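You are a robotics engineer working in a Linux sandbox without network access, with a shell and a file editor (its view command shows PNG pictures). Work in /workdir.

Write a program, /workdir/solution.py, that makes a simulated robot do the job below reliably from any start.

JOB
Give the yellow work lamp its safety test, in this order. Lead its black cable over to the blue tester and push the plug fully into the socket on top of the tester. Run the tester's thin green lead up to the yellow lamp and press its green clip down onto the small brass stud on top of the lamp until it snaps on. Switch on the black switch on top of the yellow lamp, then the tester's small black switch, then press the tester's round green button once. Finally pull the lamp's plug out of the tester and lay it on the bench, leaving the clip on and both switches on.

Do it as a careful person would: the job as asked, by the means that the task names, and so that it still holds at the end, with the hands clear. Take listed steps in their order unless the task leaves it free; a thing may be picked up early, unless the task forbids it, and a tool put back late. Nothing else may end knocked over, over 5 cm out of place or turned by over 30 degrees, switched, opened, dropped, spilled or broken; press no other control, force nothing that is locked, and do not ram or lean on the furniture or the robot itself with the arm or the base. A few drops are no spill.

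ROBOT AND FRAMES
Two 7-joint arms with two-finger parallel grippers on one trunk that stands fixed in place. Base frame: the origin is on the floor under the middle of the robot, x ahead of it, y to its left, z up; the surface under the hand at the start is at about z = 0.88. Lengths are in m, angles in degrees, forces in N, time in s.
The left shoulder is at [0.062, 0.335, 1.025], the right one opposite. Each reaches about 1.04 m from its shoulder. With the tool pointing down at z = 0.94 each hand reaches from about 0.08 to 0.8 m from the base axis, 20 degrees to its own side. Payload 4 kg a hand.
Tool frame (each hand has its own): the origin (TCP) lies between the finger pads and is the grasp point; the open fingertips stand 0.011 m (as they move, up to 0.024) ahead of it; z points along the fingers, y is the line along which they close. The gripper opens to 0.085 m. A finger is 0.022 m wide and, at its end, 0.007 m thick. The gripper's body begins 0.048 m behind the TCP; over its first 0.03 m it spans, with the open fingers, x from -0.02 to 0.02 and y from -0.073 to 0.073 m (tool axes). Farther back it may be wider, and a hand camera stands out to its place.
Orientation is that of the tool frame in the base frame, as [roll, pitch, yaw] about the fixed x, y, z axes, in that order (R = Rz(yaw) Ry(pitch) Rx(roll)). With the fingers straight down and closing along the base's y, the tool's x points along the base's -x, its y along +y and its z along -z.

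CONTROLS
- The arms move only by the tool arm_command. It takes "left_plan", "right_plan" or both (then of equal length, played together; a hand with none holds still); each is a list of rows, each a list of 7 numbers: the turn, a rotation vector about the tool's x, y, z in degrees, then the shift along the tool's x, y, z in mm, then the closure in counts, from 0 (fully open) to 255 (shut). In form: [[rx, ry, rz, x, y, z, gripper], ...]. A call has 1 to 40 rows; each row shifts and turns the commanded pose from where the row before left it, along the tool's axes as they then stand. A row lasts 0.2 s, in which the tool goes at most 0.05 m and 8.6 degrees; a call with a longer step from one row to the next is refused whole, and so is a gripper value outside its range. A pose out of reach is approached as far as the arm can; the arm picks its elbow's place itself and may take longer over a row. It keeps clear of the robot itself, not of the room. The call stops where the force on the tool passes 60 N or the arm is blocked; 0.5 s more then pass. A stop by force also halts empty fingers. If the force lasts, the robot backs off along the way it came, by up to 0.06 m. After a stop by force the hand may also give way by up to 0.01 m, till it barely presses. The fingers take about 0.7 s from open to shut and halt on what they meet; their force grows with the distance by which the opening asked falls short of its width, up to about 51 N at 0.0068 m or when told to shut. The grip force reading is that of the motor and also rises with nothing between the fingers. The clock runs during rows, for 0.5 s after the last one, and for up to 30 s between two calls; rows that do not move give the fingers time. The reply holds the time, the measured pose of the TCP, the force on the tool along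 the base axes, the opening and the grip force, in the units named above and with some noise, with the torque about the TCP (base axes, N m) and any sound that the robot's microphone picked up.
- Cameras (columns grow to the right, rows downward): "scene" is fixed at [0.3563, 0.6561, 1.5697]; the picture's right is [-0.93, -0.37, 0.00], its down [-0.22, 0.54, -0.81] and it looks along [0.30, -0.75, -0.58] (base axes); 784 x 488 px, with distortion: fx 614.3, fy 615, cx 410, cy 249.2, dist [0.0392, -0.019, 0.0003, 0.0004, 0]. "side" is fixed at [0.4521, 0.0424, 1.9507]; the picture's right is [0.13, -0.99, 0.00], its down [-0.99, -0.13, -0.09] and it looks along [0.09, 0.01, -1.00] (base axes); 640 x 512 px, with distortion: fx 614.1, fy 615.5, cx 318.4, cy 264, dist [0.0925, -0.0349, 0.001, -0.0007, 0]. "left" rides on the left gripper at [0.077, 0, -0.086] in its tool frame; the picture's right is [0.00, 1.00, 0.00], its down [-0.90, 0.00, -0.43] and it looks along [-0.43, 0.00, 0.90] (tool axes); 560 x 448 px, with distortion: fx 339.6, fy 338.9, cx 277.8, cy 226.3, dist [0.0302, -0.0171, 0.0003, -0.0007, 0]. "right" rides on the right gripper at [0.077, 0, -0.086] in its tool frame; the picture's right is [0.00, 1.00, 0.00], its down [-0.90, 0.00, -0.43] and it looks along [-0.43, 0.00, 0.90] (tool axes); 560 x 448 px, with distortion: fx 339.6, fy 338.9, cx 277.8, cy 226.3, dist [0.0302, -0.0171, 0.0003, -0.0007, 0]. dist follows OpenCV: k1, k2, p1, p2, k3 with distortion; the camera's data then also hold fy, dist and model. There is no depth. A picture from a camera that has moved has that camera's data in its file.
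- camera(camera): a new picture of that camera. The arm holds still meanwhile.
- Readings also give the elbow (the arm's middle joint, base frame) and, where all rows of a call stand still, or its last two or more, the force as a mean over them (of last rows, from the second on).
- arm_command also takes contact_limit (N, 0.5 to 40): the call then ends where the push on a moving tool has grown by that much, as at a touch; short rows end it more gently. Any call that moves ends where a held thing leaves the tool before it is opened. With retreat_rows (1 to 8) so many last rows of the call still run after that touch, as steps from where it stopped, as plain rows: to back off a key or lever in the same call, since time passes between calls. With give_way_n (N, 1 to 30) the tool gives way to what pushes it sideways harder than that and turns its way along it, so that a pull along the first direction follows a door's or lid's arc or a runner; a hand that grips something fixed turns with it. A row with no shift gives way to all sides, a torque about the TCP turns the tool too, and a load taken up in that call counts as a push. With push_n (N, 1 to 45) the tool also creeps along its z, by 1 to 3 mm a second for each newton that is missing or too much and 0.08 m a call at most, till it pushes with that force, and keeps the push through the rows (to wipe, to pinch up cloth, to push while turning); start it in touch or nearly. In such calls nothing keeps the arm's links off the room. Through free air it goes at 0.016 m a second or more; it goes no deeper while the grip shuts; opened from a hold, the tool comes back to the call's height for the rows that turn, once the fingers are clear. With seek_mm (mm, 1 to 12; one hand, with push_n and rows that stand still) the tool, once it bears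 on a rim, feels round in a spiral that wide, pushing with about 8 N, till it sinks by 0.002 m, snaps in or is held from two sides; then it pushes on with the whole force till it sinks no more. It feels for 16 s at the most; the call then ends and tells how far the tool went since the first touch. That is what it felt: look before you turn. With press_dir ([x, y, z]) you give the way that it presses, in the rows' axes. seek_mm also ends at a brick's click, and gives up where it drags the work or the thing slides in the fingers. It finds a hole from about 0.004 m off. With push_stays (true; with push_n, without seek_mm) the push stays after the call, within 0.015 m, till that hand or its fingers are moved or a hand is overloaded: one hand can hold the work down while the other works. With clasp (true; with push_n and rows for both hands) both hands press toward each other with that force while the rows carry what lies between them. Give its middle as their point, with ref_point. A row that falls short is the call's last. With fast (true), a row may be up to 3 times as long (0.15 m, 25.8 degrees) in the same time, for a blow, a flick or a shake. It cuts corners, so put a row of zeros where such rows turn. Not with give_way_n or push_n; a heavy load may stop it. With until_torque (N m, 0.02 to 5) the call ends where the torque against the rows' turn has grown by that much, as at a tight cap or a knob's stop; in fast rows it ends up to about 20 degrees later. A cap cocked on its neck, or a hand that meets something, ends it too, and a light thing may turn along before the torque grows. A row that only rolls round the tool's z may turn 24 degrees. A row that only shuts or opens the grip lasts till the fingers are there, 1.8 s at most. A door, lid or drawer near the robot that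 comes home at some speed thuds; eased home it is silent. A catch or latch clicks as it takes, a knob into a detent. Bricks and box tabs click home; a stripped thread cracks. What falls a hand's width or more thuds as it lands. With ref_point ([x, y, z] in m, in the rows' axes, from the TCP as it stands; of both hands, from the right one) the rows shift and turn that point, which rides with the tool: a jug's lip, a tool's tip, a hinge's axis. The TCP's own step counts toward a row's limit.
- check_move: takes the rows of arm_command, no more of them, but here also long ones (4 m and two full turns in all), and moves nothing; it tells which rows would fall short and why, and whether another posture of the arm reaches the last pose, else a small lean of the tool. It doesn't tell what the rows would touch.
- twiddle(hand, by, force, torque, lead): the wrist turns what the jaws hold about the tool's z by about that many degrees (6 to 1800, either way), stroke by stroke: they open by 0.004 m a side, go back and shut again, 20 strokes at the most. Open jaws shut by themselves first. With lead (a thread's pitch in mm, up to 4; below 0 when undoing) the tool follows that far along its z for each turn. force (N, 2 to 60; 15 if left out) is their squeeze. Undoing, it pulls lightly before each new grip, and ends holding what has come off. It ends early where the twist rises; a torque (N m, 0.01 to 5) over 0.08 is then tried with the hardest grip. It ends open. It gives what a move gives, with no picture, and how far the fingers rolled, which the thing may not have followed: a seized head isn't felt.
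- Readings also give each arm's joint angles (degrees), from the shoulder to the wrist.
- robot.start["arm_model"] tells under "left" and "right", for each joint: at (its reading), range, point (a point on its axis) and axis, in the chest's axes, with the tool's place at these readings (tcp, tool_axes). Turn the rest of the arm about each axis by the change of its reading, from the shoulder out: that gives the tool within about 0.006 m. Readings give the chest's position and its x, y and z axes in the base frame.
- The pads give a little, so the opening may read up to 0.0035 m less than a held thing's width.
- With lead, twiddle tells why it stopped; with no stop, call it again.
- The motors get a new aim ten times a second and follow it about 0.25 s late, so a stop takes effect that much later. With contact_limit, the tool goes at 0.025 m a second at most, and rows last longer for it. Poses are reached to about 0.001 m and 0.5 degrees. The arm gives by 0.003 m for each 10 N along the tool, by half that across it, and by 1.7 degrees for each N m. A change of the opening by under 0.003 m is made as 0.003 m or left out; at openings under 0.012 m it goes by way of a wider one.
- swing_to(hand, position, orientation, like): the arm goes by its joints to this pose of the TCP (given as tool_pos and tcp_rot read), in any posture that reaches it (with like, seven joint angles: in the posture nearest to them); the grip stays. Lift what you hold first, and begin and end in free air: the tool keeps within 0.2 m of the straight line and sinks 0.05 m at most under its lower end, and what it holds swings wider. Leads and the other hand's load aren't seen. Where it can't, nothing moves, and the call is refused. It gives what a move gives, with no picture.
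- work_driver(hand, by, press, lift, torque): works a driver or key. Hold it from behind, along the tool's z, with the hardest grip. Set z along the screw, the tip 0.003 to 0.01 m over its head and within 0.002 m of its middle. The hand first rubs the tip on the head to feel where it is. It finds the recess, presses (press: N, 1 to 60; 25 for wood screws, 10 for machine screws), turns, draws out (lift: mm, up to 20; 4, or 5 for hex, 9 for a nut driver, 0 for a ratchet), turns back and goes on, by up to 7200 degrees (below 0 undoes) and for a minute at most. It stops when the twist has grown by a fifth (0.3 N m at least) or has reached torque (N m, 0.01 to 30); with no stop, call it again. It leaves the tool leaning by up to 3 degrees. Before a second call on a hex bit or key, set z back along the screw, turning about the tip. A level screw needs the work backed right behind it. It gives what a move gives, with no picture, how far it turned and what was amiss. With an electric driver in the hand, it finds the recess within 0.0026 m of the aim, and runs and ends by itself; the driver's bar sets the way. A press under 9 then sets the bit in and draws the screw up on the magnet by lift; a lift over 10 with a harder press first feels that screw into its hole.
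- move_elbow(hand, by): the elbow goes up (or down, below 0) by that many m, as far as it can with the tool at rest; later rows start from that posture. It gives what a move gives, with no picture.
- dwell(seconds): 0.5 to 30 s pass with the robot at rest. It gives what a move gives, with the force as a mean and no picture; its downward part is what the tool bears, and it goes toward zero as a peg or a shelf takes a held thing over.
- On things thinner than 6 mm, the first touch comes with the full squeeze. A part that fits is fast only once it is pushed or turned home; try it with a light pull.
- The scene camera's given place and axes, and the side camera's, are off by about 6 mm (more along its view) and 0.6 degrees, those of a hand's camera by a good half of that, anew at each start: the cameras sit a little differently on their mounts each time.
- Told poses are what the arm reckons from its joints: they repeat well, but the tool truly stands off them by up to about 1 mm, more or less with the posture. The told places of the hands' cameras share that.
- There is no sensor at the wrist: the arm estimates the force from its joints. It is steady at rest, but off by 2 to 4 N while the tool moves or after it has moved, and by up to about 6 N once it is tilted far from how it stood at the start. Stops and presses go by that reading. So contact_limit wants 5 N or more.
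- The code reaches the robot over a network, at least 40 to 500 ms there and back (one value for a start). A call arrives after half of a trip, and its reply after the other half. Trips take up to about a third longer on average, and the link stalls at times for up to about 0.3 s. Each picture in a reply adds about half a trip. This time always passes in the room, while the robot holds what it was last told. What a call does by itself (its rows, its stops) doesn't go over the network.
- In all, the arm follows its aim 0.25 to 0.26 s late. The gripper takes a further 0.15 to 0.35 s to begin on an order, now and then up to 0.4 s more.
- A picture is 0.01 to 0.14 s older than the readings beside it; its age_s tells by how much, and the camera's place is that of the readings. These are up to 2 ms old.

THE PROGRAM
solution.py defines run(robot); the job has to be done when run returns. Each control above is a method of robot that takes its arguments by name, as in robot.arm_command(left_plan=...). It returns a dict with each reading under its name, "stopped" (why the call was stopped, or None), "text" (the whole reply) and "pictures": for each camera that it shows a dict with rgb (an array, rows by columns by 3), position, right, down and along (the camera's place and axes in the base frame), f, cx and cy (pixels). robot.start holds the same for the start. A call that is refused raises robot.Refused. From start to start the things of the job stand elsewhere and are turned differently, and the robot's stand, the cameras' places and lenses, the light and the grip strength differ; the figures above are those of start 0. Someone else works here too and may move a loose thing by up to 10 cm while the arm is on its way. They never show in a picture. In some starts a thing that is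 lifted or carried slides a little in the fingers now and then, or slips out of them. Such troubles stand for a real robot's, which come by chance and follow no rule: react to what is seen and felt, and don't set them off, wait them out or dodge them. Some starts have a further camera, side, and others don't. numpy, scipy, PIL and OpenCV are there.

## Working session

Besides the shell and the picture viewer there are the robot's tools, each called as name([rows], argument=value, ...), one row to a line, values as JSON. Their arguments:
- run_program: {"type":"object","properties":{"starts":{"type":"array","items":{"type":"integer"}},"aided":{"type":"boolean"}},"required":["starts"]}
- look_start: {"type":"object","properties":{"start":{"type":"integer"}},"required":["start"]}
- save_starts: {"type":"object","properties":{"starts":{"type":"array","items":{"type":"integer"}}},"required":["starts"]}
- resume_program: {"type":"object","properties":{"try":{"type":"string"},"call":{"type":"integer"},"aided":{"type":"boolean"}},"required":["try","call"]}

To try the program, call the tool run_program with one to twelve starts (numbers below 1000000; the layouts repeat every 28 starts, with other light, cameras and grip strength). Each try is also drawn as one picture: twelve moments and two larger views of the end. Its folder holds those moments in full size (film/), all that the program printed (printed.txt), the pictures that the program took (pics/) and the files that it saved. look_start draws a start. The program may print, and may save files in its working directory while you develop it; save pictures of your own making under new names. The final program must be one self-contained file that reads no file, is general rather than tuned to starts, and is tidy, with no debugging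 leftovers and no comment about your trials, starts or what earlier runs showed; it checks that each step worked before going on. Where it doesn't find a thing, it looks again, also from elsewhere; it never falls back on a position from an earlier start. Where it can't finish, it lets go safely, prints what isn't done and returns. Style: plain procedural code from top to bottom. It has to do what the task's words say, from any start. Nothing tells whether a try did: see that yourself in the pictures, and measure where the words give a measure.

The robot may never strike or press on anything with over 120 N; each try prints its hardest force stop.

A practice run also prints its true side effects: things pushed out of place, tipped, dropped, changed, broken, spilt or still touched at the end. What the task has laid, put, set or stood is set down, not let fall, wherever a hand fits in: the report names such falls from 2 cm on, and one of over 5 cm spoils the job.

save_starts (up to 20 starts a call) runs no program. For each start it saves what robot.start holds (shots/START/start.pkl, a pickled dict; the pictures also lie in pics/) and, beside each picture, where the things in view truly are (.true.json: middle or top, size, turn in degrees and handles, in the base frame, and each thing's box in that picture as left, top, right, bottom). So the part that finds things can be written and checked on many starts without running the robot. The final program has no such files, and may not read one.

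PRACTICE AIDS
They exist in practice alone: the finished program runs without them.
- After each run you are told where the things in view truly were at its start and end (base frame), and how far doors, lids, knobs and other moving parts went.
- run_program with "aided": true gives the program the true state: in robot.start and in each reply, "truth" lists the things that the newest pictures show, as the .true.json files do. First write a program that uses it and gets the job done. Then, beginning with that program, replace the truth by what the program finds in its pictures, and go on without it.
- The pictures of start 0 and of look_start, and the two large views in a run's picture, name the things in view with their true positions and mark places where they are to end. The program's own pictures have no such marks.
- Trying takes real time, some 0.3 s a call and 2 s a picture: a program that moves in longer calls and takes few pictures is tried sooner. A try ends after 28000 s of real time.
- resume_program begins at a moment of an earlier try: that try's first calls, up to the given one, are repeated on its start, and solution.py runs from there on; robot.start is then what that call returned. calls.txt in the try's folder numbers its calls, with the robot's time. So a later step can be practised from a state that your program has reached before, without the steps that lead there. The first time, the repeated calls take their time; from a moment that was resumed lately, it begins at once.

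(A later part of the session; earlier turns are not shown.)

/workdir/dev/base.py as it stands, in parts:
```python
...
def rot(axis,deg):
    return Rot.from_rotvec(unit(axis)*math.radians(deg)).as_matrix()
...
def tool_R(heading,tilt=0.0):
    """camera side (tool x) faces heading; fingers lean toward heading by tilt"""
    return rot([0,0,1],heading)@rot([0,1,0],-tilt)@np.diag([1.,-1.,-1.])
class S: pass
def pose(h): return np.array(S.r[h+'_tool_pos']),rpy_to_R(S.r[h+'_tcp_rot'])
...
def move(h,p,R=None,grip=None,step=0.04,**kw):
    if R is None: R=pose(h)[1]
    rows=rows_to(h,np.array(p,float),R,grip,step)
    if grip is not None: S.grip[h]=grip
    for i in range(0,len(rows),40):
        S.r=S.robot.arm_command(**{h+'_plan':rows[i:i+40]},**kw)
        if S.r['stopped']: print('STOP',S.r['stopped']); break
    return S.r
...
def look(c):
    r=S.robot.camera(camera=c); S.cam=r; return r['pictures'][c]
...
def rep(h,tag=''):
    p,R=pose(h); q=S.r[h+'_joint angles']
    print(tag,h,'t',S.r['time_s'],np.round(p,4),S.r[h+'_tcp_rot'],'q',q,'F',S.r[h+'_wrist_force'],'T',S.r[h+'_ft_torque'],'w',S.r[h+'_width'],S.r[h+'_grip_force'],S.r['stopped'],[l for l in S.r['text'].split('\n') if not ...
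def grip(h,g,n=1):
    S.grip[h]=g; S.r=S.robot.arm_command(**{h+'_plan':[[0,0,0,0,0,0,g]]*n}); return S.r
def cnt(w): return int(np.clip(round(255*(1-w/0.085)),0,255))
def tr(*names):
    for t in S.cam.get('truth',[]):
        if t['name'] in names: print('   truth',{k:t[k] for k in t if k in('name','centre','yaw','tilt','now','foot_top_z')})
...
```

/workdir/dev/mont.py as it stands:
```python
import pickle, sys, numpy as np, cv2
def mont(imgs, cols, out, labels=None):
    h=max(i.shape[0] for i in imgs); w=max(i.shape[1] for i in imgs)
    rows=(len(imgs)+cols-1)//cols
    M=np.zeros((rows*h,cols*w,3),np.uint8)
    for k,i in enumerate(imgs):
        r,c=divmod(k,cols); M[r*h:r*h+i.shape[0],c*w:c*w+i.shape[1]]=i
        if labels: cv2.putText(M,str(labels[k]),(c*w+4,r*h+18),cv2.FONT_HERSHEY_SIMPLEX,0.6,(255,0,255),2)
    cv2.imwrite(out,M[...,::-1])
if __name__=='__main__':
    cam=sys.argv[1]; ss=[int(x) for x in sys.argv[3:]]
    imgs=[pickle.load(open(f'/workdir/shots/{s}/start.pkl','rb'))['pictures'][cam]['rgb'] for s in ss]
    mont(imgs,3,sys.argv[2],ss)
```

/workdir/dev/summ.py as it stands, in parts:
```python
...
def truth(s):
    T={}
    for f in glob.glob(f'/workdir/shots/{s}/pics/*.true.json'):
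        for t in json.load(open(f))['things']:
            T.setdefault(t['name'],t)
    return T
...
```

View /tmp/v/a.png

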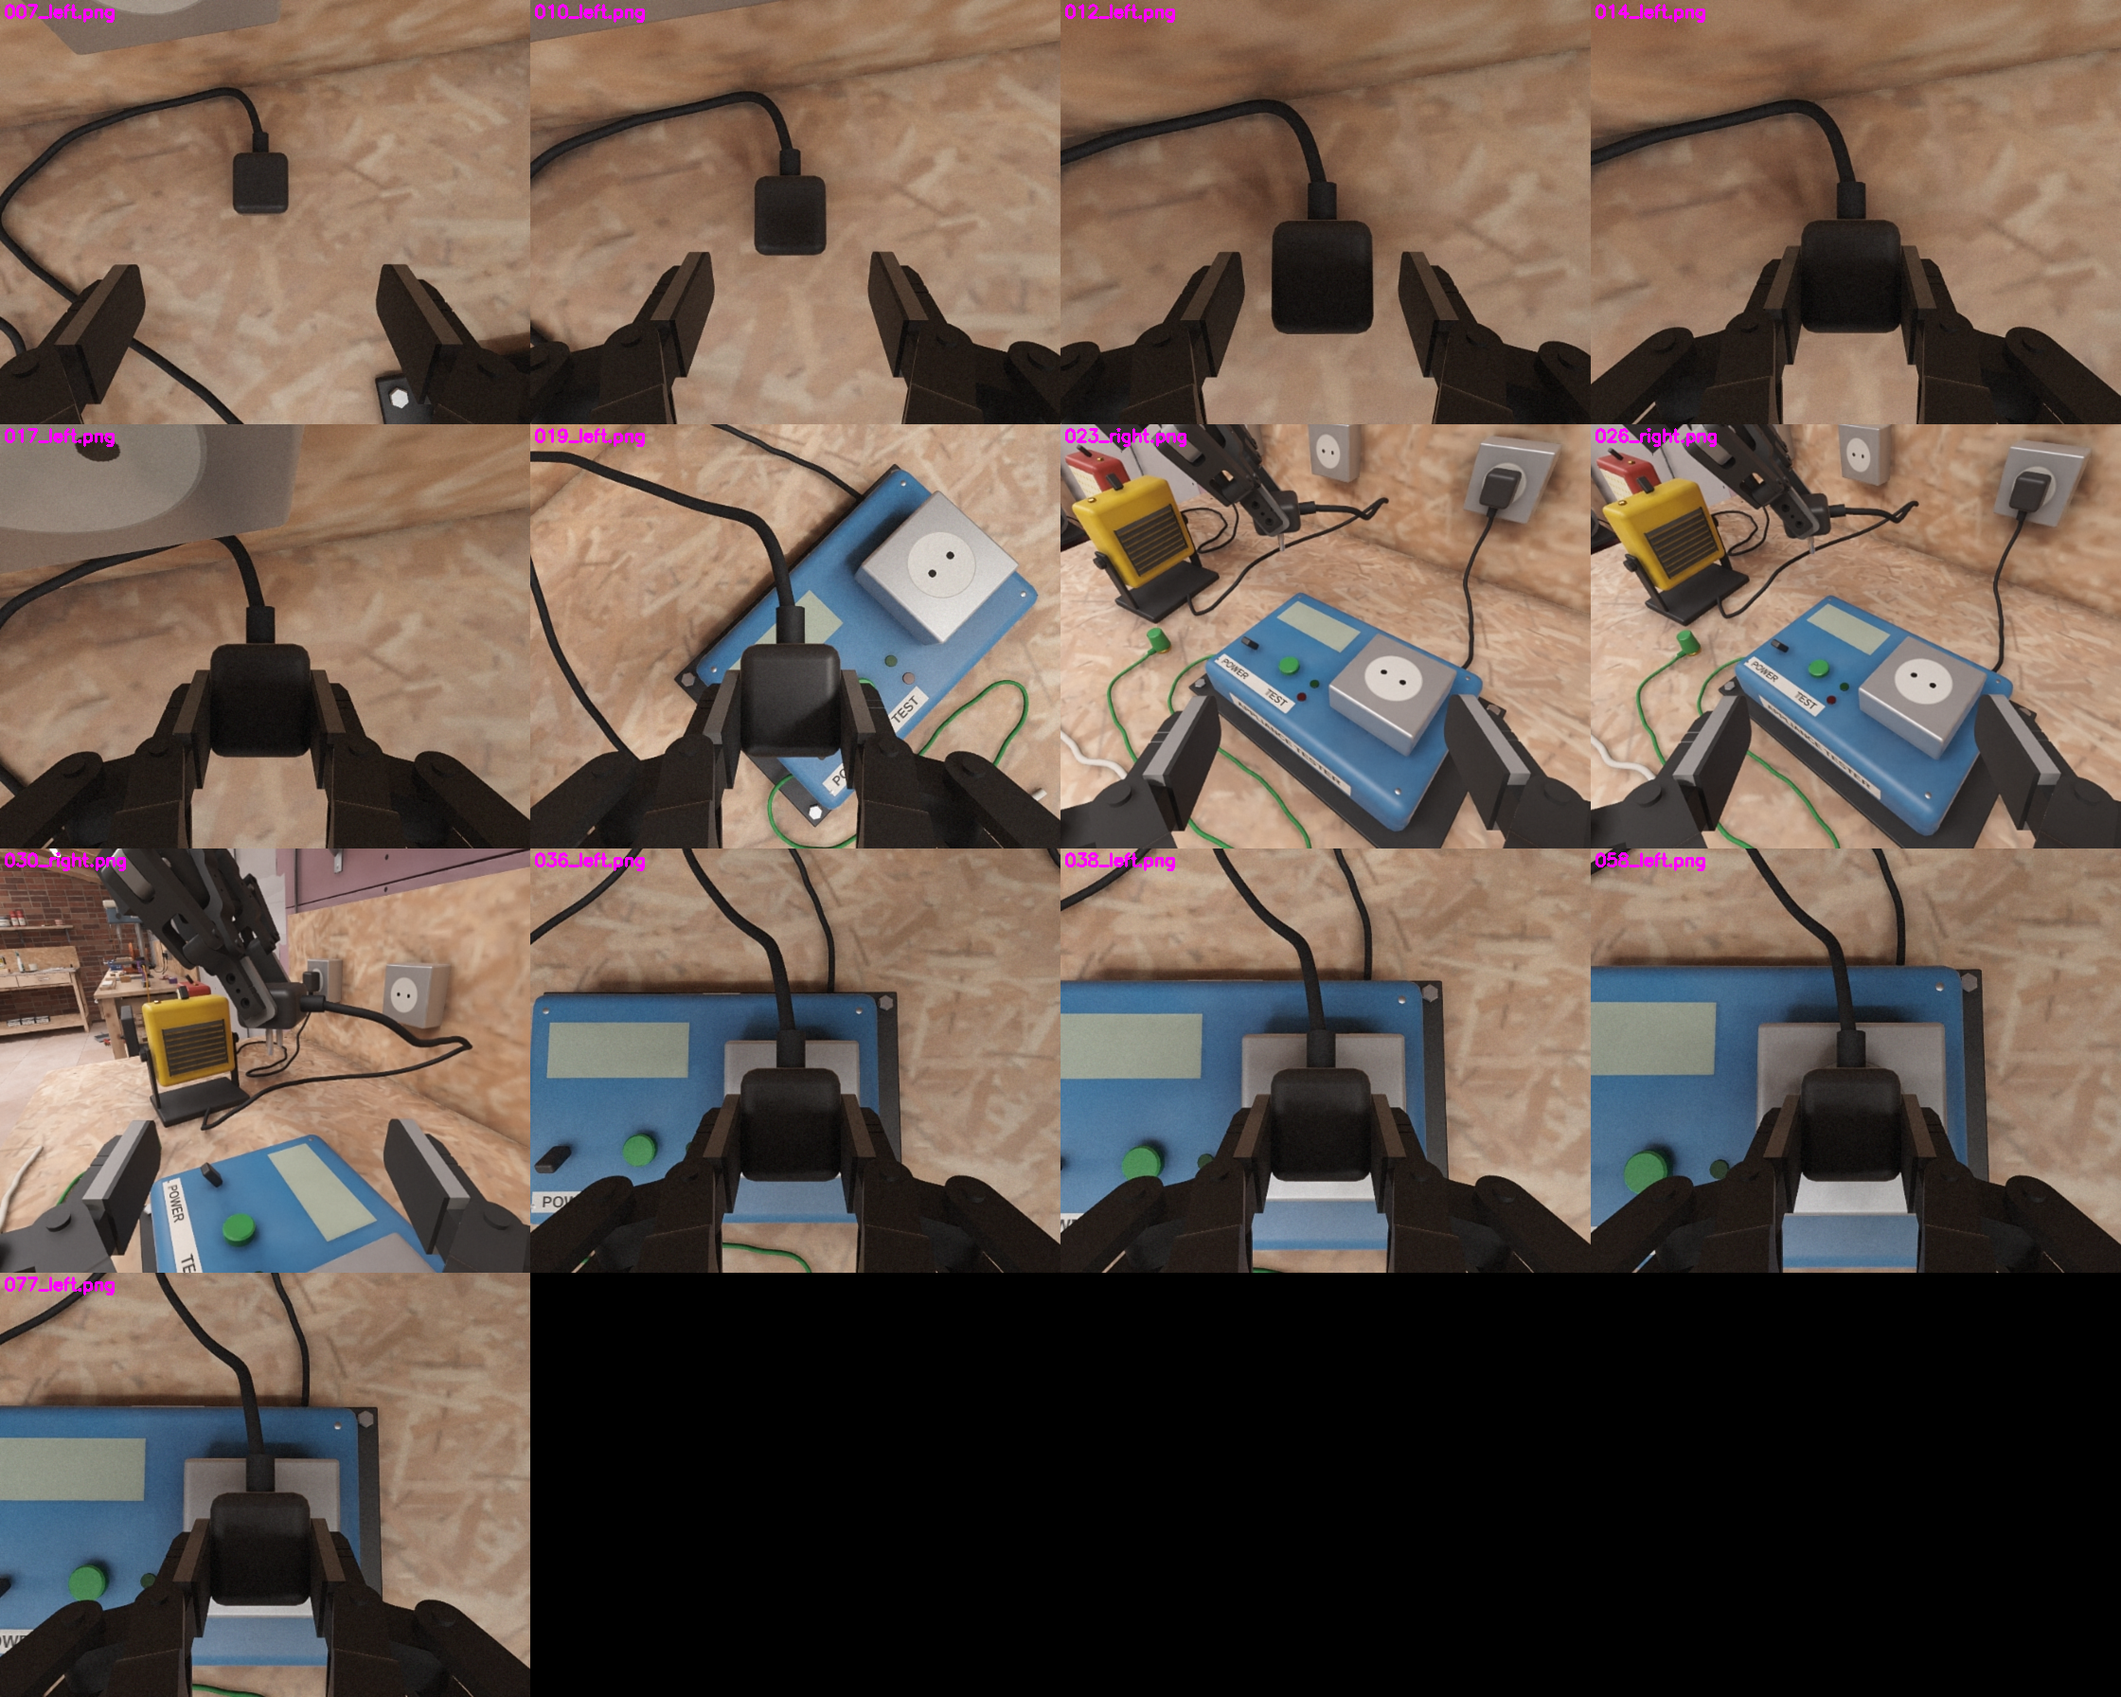

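```bash
cd /workdir; grep -n "65.4" runs/005_start17/calls.txt; cat dev/base.py > solution.py; cat >> solution.py <<'E'

def run(robot):
    S.robot=robot; S.r=robot.start; S.grip={'left':255,'right':0}
    print(robot.start.keys())
    P='yellow task lamp plug'
    def step(h,d,n=1,**kw):
        R=pose(h)[1]
        S.r=robot.arm_command(**{h+'_plan':[[0,0,0,*map(float,R.T@np.array(d)/n*1000),S.grip[h]]]*n},**kw); rep(h)
    step('left',[0.003,0,0])
    for k in range(6):
        step('left',[0.0004,0,-0.001])
    look('left'); tr(P)
    move('right',[0.36,-0.33,1.08],tool_R(30,60)); rep('right')
    move('right',[0.42,-0.30,1.01],tool_R(40,75)); rep('right'); look('right')
    step('left',[-0.002,0,0.012])
    grip('left',cnt(0.06)); rep('left')
    step('left',[-0.04,0,0.08],3)
    look('right'); tr(P)
    grip('left',255)
    move('left',[0.545,-0.195,1.05],tool_R(0,10)); rep('left')
    step('left',[0,0,-0.04],10,contact_limit=35); look('right'); tr(P)
    step('left',[0,0,-0.003],1); look('right'); tr(P)
    step('left',[0,0,0.06],2); look('right'); tr(P)
    look('left')
E
```

```text
47:47 65.4 s arm_command
```

resume_program(try="runs/005_start17", call=47, aided=true)

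```text
start 17: the program ran to its end; ended at 93 s after 24 calls; force stops 0; side effects: none; picture: runs/006_start17/film.png
truly, at the start (base frame, m): yellow task lamp plug middle [0.797, 0.086, 0.902], turned 80.0 degrees; test outlet on top of the appliance tester middle [0.55, -0.195, 0.958], turned 90.0 degrees; yellow task lamp middle [0.553, 0.233, 0.967], turned -173.0 degrees; yellow task lamp switch middle [0.552, 0.238, 1.06], turned to -0.0 degrees (shut 0.0, open 60.0); appliance tester power switch middle [0.515, -0.035, 0.95], turned to -0.0 degrees (shut 0.0, open 60.0); appliance tester test button middle [0.52, -0.09, 0.944], slid to -0.0 (shut 0.0, open 0.004); voltage pen switch middle [0.367, -0.333, 0.908], turned to -0.0 degrees (shut 0.0, open 60.0); voltage pen middle [0.357, -0.385, 0.891], turned 170.0 degrees; heat gun dial middle [0.455, -0.6, 1.095], turned to 0.0 degrees (shut 0.0, open 120.0); electrician bench second drawer middle [0.476, -0.312, 0.762], slid to 0.0 (shut 0.0, open 0.34); earth test lead middle [0.409, -0.034, 0.883]; heat gun lead middle [0.712, -0.528, 1.041]; green earth clip middle [0.47, 0.12, 0.897], turned -90.0 degrees; red task lamp switch middle [0.595, 0.43, 1.06], turned to -0.0 degrees (shut 0.0, open 60.0); ceiling rose middle [0.71, 0.21, 1.467], turned -88.0 degrees; white flex offcut middle [0.332, 0.025, 0.883]
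truly, at the end (base frame, m): yellow task lamp plug middle [0.55, -0.195, 0.983], turned 90.0 degrees; test outlet on top of the appliance tester middle [0.55, -0.195, 0.958], turned 90.0 degrees; yellow task lamp middle [0.553, 0.233, 0.967], turned -173.0 degrees; yellow task lamp switch middle [0.552, 0.238, 1.06], turned to -0.0 degrees (shut 0.0, open 60.0); appliance tester power switch middle [0.515, -0.035, 0.95], turned to -0.0 degrees (shut 0.0, open 60.0); appliance tester test button middle [0.52, -0.09, 0.944], slid to -0.0 (shut 0.0, open 0.004); voltage pen switch middle [0.367, -0.333, 0.908], turned to -0.0 degrees (shut 0.0, open 60.0); voltage pen middle [0.357, -0.385, 0.891], turned 170.0 degrees; yellow task lamp lead middle [0.657, -0.026, 0.921]; appliance tester lead middle [0.757, -0.199, 0.917]; earth test lead middle [0.409, -0.034, 0.883]; appliance tester plug middle [0.841, -0.17, 1.04], turned -90.0 degrees; electrician bench second drawer middle [0.476, -0.312, 0.762], slid to 0.0 (shut 0.0, open 0.34); white flex offcut middle [0.332, 0.025, 0.883]; green earth clip middle [0.47, 0.12, 0.897], turned -90.0 degrees; heat gun plug middle [0.841, -0.41, 1.04], turned -90.0 degrees
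truly, parts that move: yellow task lamp switch turns from 0 (shut) to 60 (open) degrees: -0 at the start, -0 to -0 on the way, -0 at the end; appliance tester power switch turns from 0 (shut) to 60 (open) degrees: -0 at the start, -0 to -0 on the way, -0 at the end; appliance tester test button slides from 0 (shut) to 4 (open) mm: -0 at the start, -0 to -0 on the way, -0 at the end; voltage pen switch turns from 0 (shut) to 60 (open) degrees: -0 at the start, -0 to -0 on the way, -0 at the end; heat gun dial turns from 0 (shut) to 120 (open) degrees: 0 at the start, 0 to 0 on the way, 0 at the end; electrician bench second drawer slides from 0 (shut) to 340 (open) mm: 0 at the start, 0 to 0 on the way, 0 at the end; red task lamp switch turns from 0 (shut) to 60 (open) degrees: -0 at the start, -0 to -0 on the way, -0 at the end; electrician bench first drawer slides from 0 (shut) to 340 (open) mm: 0 at the start, 0 to 0 on the way, 0 at the end
30.1, 0.0] q [-100.8, -65.2, -90.8, 48.9, -56.8, 78.6, -27.2] F [-25.1, 7.9, 39.3] T [-0.26, 0.29, -0.02] w 0.036 44.5 None ['stops so far: 1']
   truth {'name': 'yellow task lamp plug', 'centre': [0.55, -0.195, 0.983], 'yaw': 90.0, 'tilt': 1, 'foot_top_z': [0.96, 1.006]}
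 right t 75.3 [ 0.3617 -0.331   1.0796] [179.5, -60.1, 30.3] q [61.2, -63.5, 41.5, 143.4, 49.4, 33.3, -14.8] F [3.0, -0.3, -3.7] T [0.26, 0.05, 0.39] w 0.0852 0.0 None ['stops so far: 1']
 right t 76.3 [ 0.3693 -0.3278  1.0713] [-179.8, -61.8, 31.2] q [63.8, -65.1, 45.4, 144.8, 54.5, 30.6, -16.4] F [0.5, 2.1, -2.8] T [0.1, -0.28, 0.09] w 0.0852 0.2 None ['stops so far: 1']
 left t 77.7 [ 0.5421 -0.1951  1.0062] [179.9, -30.0, -0.1] q [-100.8, -65.2, -90.8, 48.9, -56.7, 78.7, -27.2] F [-20.7, 4.8, 25.7] T [-0.26, 0.04, 0.34] w 0.036 45.4 None ['stops so far: 1']
 left t 79.8 [ 0.542  -0.1951  1.006 ] [180.0, -30.3, -0.1] q [-100.3, -65.2, -90.5, 49.3, -56.6, 78.5, -27.2] F [-1.7, 1.0, -0.3] T [-0.28, -0.03, 0.0] w 0.0596 0.1 None ['stops so far: 1']
 left t 81.2 [ 0.5118 -0.1934  1.0669] [-179.5, -29.7, -0.1] q [-99.7, -60.6, -88.6, 43.8, -53.8, 86.3, -29.8] F [-1.8, 0.0, 0.8] T [-0.14, -0.14, -0.04] w 0.0596 0.1 None ['stops so far: 1']
   truth {'name': 'yellow task lamp plug', 'centre': [0.55, -0.195, 0.983], 'yaw': 90.0, 'tilt': 1, 'foot_top_z': [0.96, 1.006]}
 left t 85.4 [ 0.537  -0.1931  1.0539] [-180.0, -14.7, 0.0] q [-127.7, -62.3, -102.3, 1.9, -64.9, 107.4, -45.7] F [-1.1, -1.2, 1.1] T [0.12, -0.14, -0.06] w 0.0 36.4 None ['stops so far: 1']
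 left t 88.1 [ 0.5361 -0.1926  1.0307] [179.4, -15.2, 0.2] q [-118.4, -62.3, -98.6, 21.7, -62.3, 100.0, -35.9] F [-3.5, -0.2, 22.4] T [-0.03, -0.1, 0.14] w 0.0 35.7 None ['stops so far: 1']
   truth {'name': 'yellow task lamp plug', 'centre': [0.55, -0.195, 0.983], 'yaw': 90.0, 'tilt': 1, 'foot_top_z': [0.96, 1.006]}
 left t 89.5 [ 0.5359 -0.1925  1.0306] [179.3, -15.3, 0.2] q [-118.0, -62.3, -98.5, 22.5, -62.3, 99.7, -35.5] F [-3.6, -0.4, 26.1] T [-0.02, -0.1, 0.14] w 0.0 35.7 None ['stops so far: 1']
   truth {'name': 'yellow task lamp plug', 'centre': [0.55, -0.195, 0.983], 'yaw': 90.0, 'tilt': 2, 'foot_top_z': [0.96, 1.006]}
 left t 91.8 [ 0.5367 -0.1927  1.0591] [179.7, -14.9, 0.1] q [-128.0, -61.9, -101.9, 1.2, -65.6, 107.6, -46.1] F [-3.4, -0.4, 1.3] T [-0.06, -0.45, 0.09] w 0.0 36.9 None ['stops so far: 1']
   truth {'name': 'yellow task lamp plug', 'centre': [0.55, -0.195, 0.983], 'yaw': 90.0, 'tilt': 1, 'foot_top_z': [0.96, 1.006]}
```

```bash
cd /workdir; cut -c1-230 runs/006_start17/printed.txt | head -12; ls runs/006_start17/pics | grep png | tail; python3 - <<'E'
import cv2,glob
fs=sorted(glob.glob('/workdir/runs/006_start17/pics/*right.png'))[-5:]
import sys; sys.path.insert(0,'/workdir/dev')
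from mont import mont
ims=[cv2.imread(f)[...,::-1] for f in fs]
im=cv2.imread('/workdir/runs/005_start17/pics/030_right.png')[...,::-1]
ims=[cv2.resize(i[60:284,140:420],None,fx=2.5,fy=2.5,interpolation=cv2.INTER_CUBIC) for i in ims+[im]]
mont(ims,3,'/tmp/v/a.png')
E
```

```text
dict_keys(['stopped', 'text', 'time_s', 'left_tool_pos', 'left_tcp_rot', 'left_wrist_force', 'left_ft_torque', 'left_width', 'left_grip_force', 'left_joint angles', 'left_elbow', 'right_tool_pos', 'right_tcp_rot', 'right_wrist_for
 left t 66.4 [ 0.5413 -0.1953  1.0069] [-180.0, -29.7, -0.1] q [-101.1, -65.1, -90.9, 48.2, -56.7, 79.3, -27.5] F [-19.2, 4.1, 32.3] T [-0.2, 0.39, 0.0] w 0.036 45.9 None ['stops so far: 1']
 left t 67.3 [ 0.5414 -0.1953  1.0065] [179.9, -29.8, -0.1] q [-101.0, -65.1, -90.9, 48.4, -56.7, 79.1, -27.4] F [-19.7, 4.6, 33.5] T [-0.23, 0.38, -0.02] w 0.036 45.7 None ['stops so far: 1']
 left t 68.3 [ 0.5415 -0.1953  1.0064] [179.9, -29.8, -0.1] q [-100.9, -65.1, -90.9, 48.5, -56.7, 79.0, -27.3] F [-21.4, 5.1, 34.7] T [-0.28, 0.34, -0.01] w 0.036 45.7 None ['stops so far: 1']
 left t 69.2 [ 0.5415 -0.1952  1.0064] [179.9, -29.8, -0.1] q [-101.0, -65.1, -90.9, 48.5, -56.7, 79.0, -27.3] F [-23.3, 7.2, 35.9] T [-0.24, 0.34, -0.04] w 0.036 45.6 None ['stops so far: 1']
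 left t 70.2 [ 0.5416 -0.1952  1.0063] [179.8, -29.9, 0.0] q [-100.9, -65.1, -90.8, 48.7, -56.7, 78.9, -27.3] F [-23.6, 7.4, 36.9] T [-0.27, 0.3, -0.03] w 0.036 45.2 None ['stops so far: 1']
 left t 71.2 [ 0.5417 -0.1952  1.0062] [179.8, -30.0, 0.0] q [-100.8, -65.1, -90.8, 48.8, -56.8, 78.8, -27.3] F [-25.0, 7.4, 38.2] T [-0.23, 0.29, 0.01] w 0.036 45.1 None ['stops so far: 1']
 left t 72.1 [ 0.5418 -0.1951  1.0061] [179.7, -30.1, 0.0] q [-100.8, -65.2, -90.8, 48.9, -56.8, 78.6, -27.2] F [-25.1, 7.9, 39.3] T [-0.26, 0.29, -0.02] w 0.036 44.5 None ['stops so far: 1']
   truth {'name': 'yellow task lamp plug', 'centre': [0.55, -0.195, 0.983], 'yaw': 90.0, 'tilt': 1, 'foot_top_z': [0.96, 1.006]}
 right t 75.3 [ 0.3617 -0.331   1.0796] [179.5, -60.1, 30.3] q [61.2, -63.5, 41.5, 143.4, 49.4, 33.3, -14.8] F [3.0, -0.3, -3.7] T [0.26, 0.05, 0.39] w 0.0852 0.0 None ['stops so far: 1']
 right t 76.3 [ 0.3693 -0.3278  1.0713] [-179.8, -61.8, 31.2] q [63.8, -65.1, 45.4, 144.8, 54.5, 30.6, -16.4] F [0.5, 2.1, -2.8] T [0.1, -0.28, 0.09] w 0.0852 0.2 None ['stops so far: 1']
 left t 77.7 [ 0.5421 -0.1951  1.0062] [179.9, -30.0, -0.1] q [-100.8, -65.2, -90.8, 48.9, -56.7, 78.7, -27.2] F [-20.7, 4.8, 25.7] T [-0.26, 0.04, 0.34] w 0.036 45.4 None ['stops so far: 1']
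067_left.png
071_right.png
076_right.png
081_right.png
083_right.png
085_right.png
086_left.png
```

View /tmp/v/a.png

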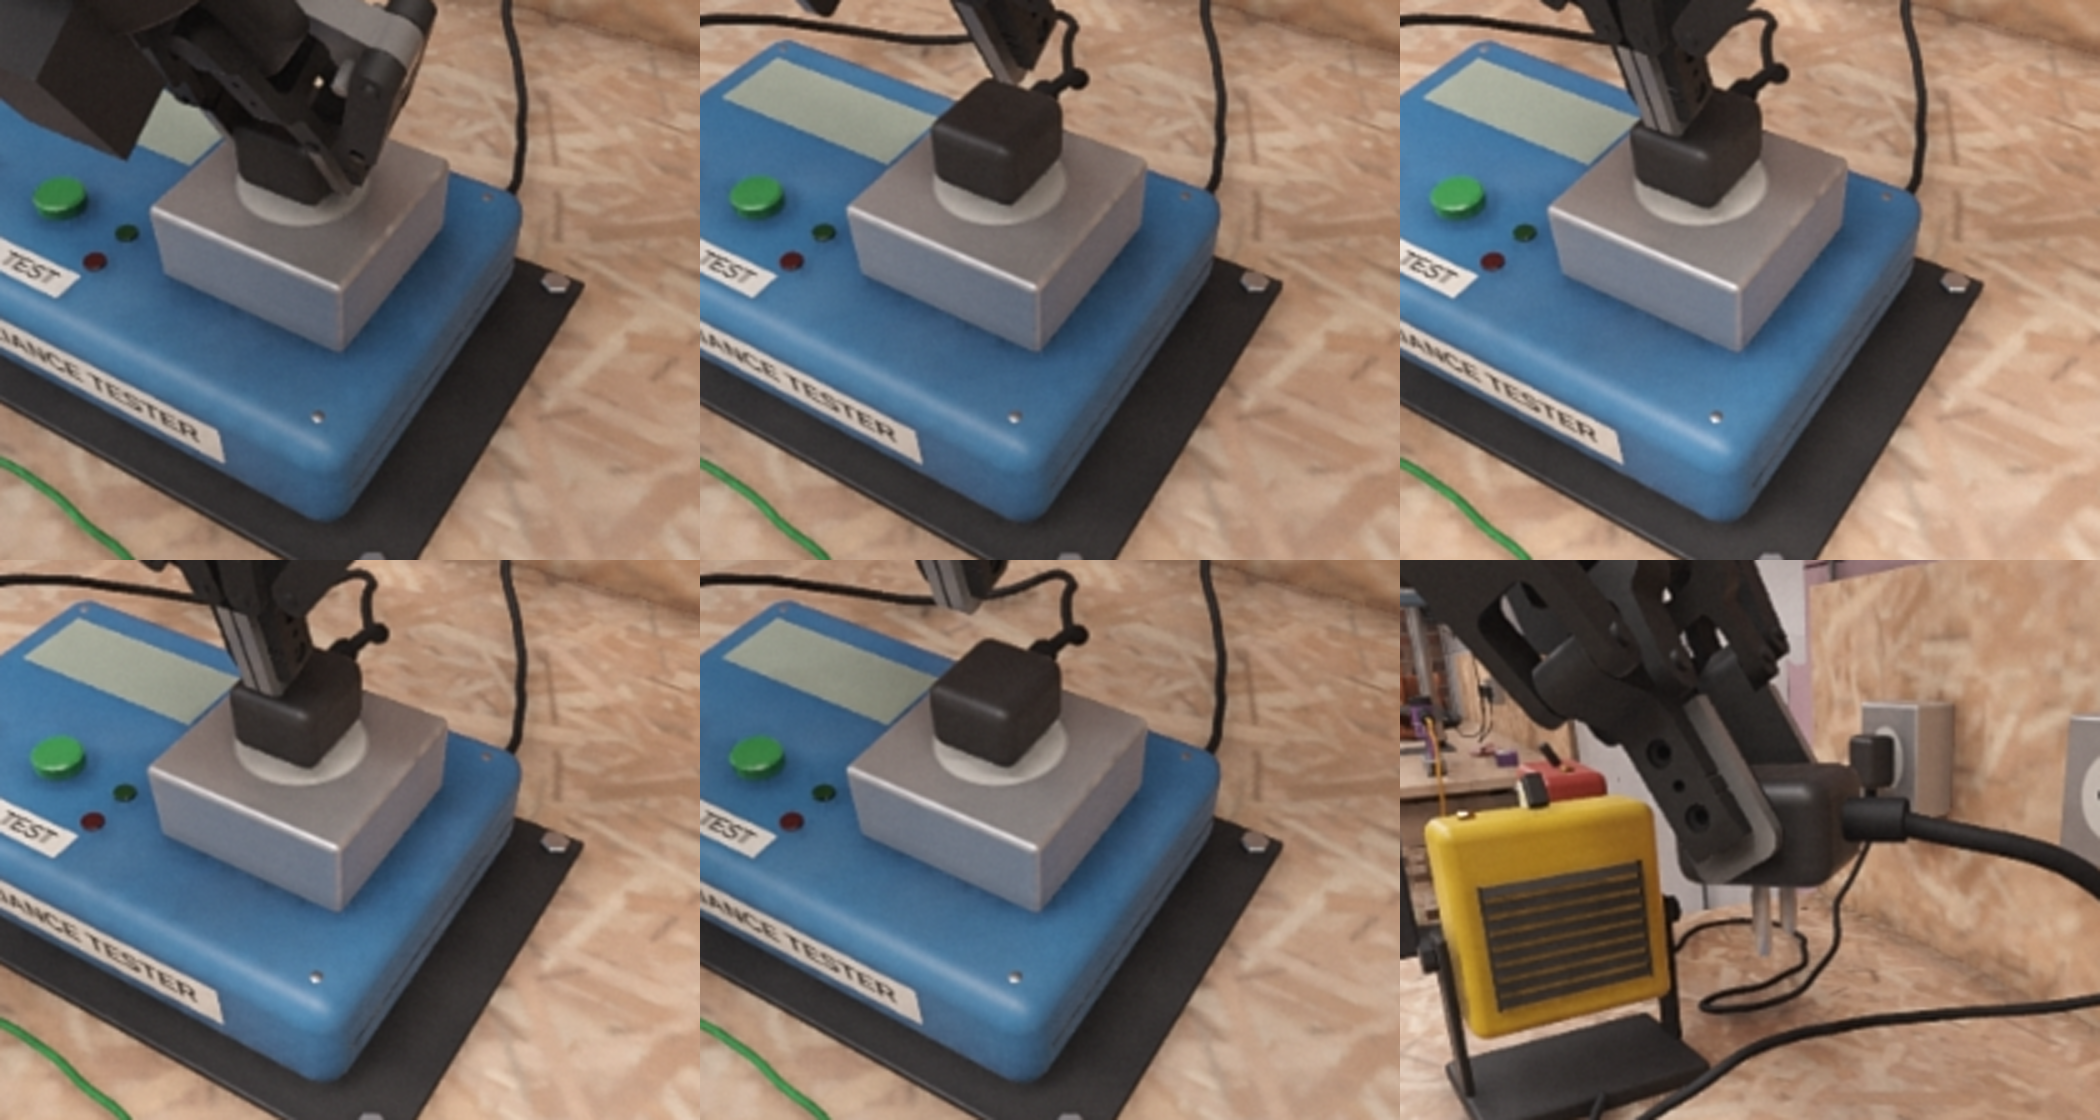

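```bash
cd /workdir; cat > dev/geo.py <<'E'
import numpy as np, cv2, json, pickle
def load(png):
    c=json.load(open(png[:-4]+'.json')); c={k:(np.array(v) if isinstance(v,list) else v) for k,v in c.items()}
    c['rgb']=cv2.imread(png)[...,::-1].copy(); return c
def proj(c,P):
    P=np.atleast_2d(P)-c['position']; X=np.stack([P@c['right'],P@c['down'],P@c['along']],-1)
    x,y=X[:,0]/X[:,2],X[:,1]/X[:,2]; k1,k2,p1,p2,k3=c['dist']; r=x*x+y*y; s=1+k1*r+k2*r*r+k3*r**3
    return np.stack([c['f']*(x*s+2*p1*x*y+p2*(r+2*x*x))+c['cx'],c['fy']*(y*s+p1*(r+2*y*y)+2*p2*x*y)+c['cy']],-1)
def ray(c,uv):
    K=np.array([[c['f'],0,c['cx']],[0,c['fy'],c['cy']],[0,0,1]])
    n=cv2.undistortPoints(np.array(uv,float).reshape(-1,1,2),K,np.array(c['dist'])).reshape(-1,2)
    d=n[:,:1]*c['right']+n[:,1:]*c['down']+c['along']; return d/np.linalg.norm(d,axis=1,keepdims=True)
def hit(c,uv,z):
    d=ray(c,uv); return c['position']+d*((z-c['position'][2])/d[:,2])[:,None]
def drawbox(im,c,lo,hi,col=(0,255,0),R=np.eye(3),t=np.zeros(3),s=1):
    lo=np.array(lo,float);hi=np.array(hi,float)
    for a in range(3):
        b,d=(a+1)%3,(a+2)%3
        for u in (lo[b],hi[b]):
            for v in (lo[d],hi[d]):
                P=np.zeros((30,3)); P[:,a]=np.linspace(lo[a],hi[a],30); P[:,b]=u; P[:,d]=v
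                P=P@R.T+t; Q=P-c['position']; ok=(Q@c['along'])/np.linalg.norm(Q,axis=1)>0.65
                if ok.sum()>1: cv2.polylines(im,[np.round(((proj(c,P[ok])+.5)*s-.5)*16).astype(np.int32)],False,col,1,cv2.LINE_AA,4)
E
python3 - <<'E'
import sys; sys.path.insert(0,'/workdir/dev')
from geo import *; from summ import truth; from mont import mont; from base import rot
ims=[]
for s,cam in [(0,'scene'),(0,'side'),(6,'scene'),(13,'side'),(9,'scene'),(16,'side')]:
    c=load(f'/workdir/shots/{s}/pics/000_{cam}.png'); T=truth(s)
    o=np.array(T['test outlet on top of the appliance tester']['centre'])*[1,1,0]
    im=c['rgb'].copy()
    def B(lo,hi,col=(0,255,0)): drawbox(im,c,lo,hi,col,t=o)
    B([-0.27,-1.2,0.85],[0.35,0.745,0.88])
    B([0.35,-1.2,0.88],[0.36,0.745,1.13],(255,255,0))
    B([0.10,-1.0,1.425],[0.35,0.62,1.45],(0,255,255))
    for y in (-0.215,0.025,0.295,0.565): B([0.312,y-0.042,0.998],[0.35,y+0.042,1.082],(255,0,0))
    B([-0.09,-0.055,0.88],[0.09,0.205,0.94],(255,0,255))
    B([-0.1,-0.075,0.88],[0.1,0.225,0.886],(255,0,255))
    B([-0.1,-0.47,0.88],[0.13,-0.33,1.2],(255,128,0))
    l=T['yellow task lamp']; R=rot([0,0,1],l['yaw']); t=np.array(l['centre'])*[1,1,0]
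    drawbox(im,c,[-0.065,-0.025,0.94],[0.065,0.025,1.05],(0,0,255),R,t)
    drawbox(im,c,[-0.07,-0.05,0.88],[0.07,0.05,0.892],(0,0,255),R,t)
    ims.append(im)
mont(ims,3,'/tmp/v/a.png')
E
```

```text
(no output)
```

View /tmp/v/a.png

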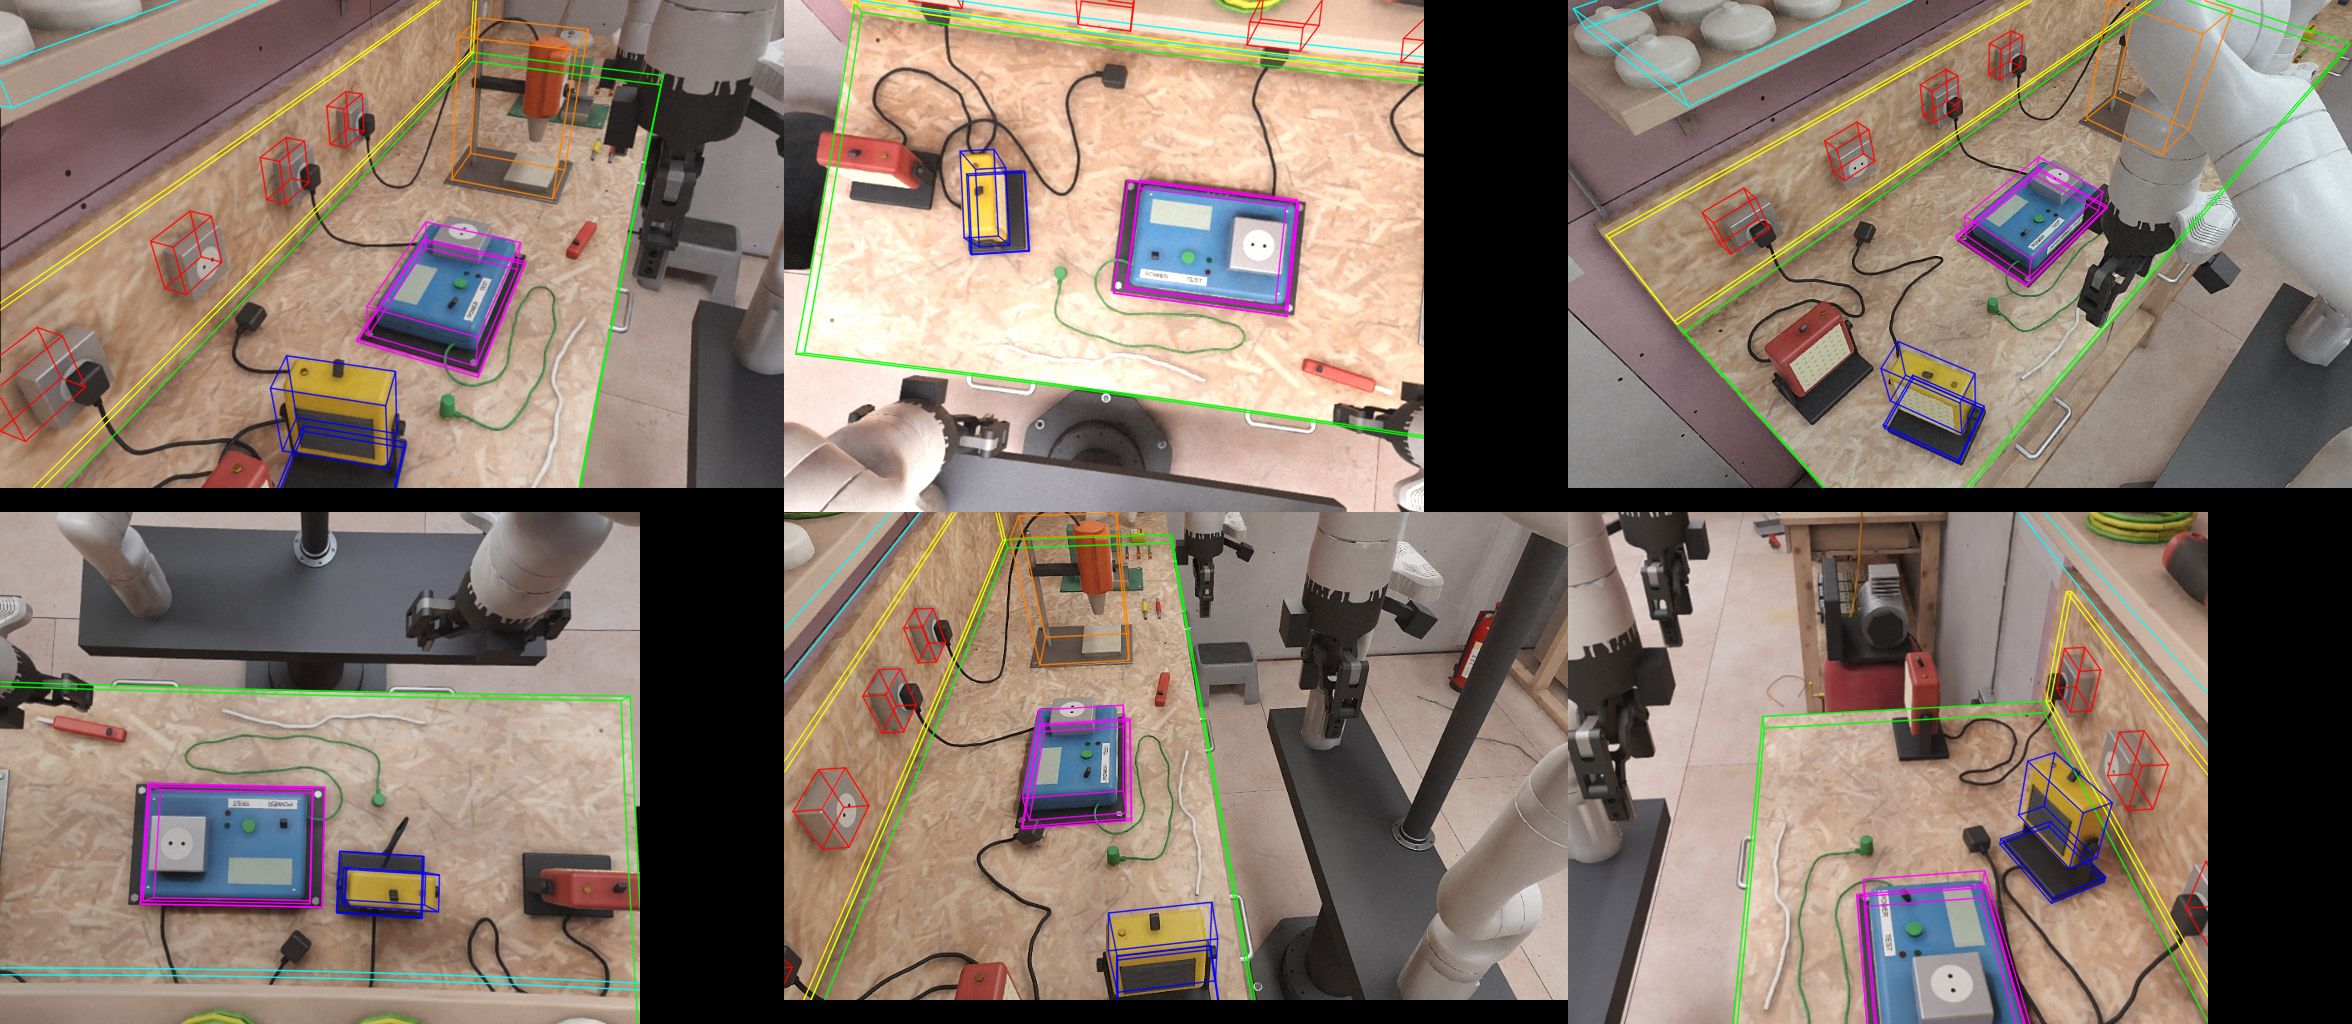

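```bash
cd /workdir; python3 - <<'E'
import sys; sys.path.insert(0,'/workdir/dev')
from geo import *; from summ import truth; from mont import mont; from base import rot
ims=[]
R=rot([0,0,1],10.5); t=np.array([0.613,0.248,0])
def crop(f,P,half=45,s=7,boxes=()):
    c=load(f); u=np.round(proj(c,P)[0]).astype(int)
    im=cv2.resize(c['rgb'],None,fx=s,fy=s,interpolation=cv2.INTER_CUBIC)
    for b in boxes: drawbox(im,c,*b,s=s)
    im=cv2.copyMakeBorder(im,half*s,half*s,half*s,half*s,0)
    return im[u[1]*s:(u[1]+2*half)*s,u[0]*s:(u[0]+2*half)*s]
d='/workdir/runs/004_start0/pics/'
st=R@[0.045,0,1.052]+t
for f in ['007_left','010_left']:
    ims.append(crop(d+f+'.png',st,boxes=[([0.040,-0.005,1.05],[0.05,0.005,1.054],(0,0,255),R,t)]))
ims.append(crop(d+'010_left.png',[0.614,0.243,1.06]))
ims.append(crop(d+'021_left.png',[0.52,0.12,0.897],boxes=[([0.508,0.108,0.88],[0.532,0.132,0.914],(0,0,255))]))
ims.append(crop('/workdir/runs/005_start17/pics/023_right.png',[0.47,0.12,0.897]))
ims.append(crop(d+'031_right.png',[0.565,-0.035,0.95]))
mont(ims,3,'/tmp/v/a.png')
E
```

```text
(no output)
```

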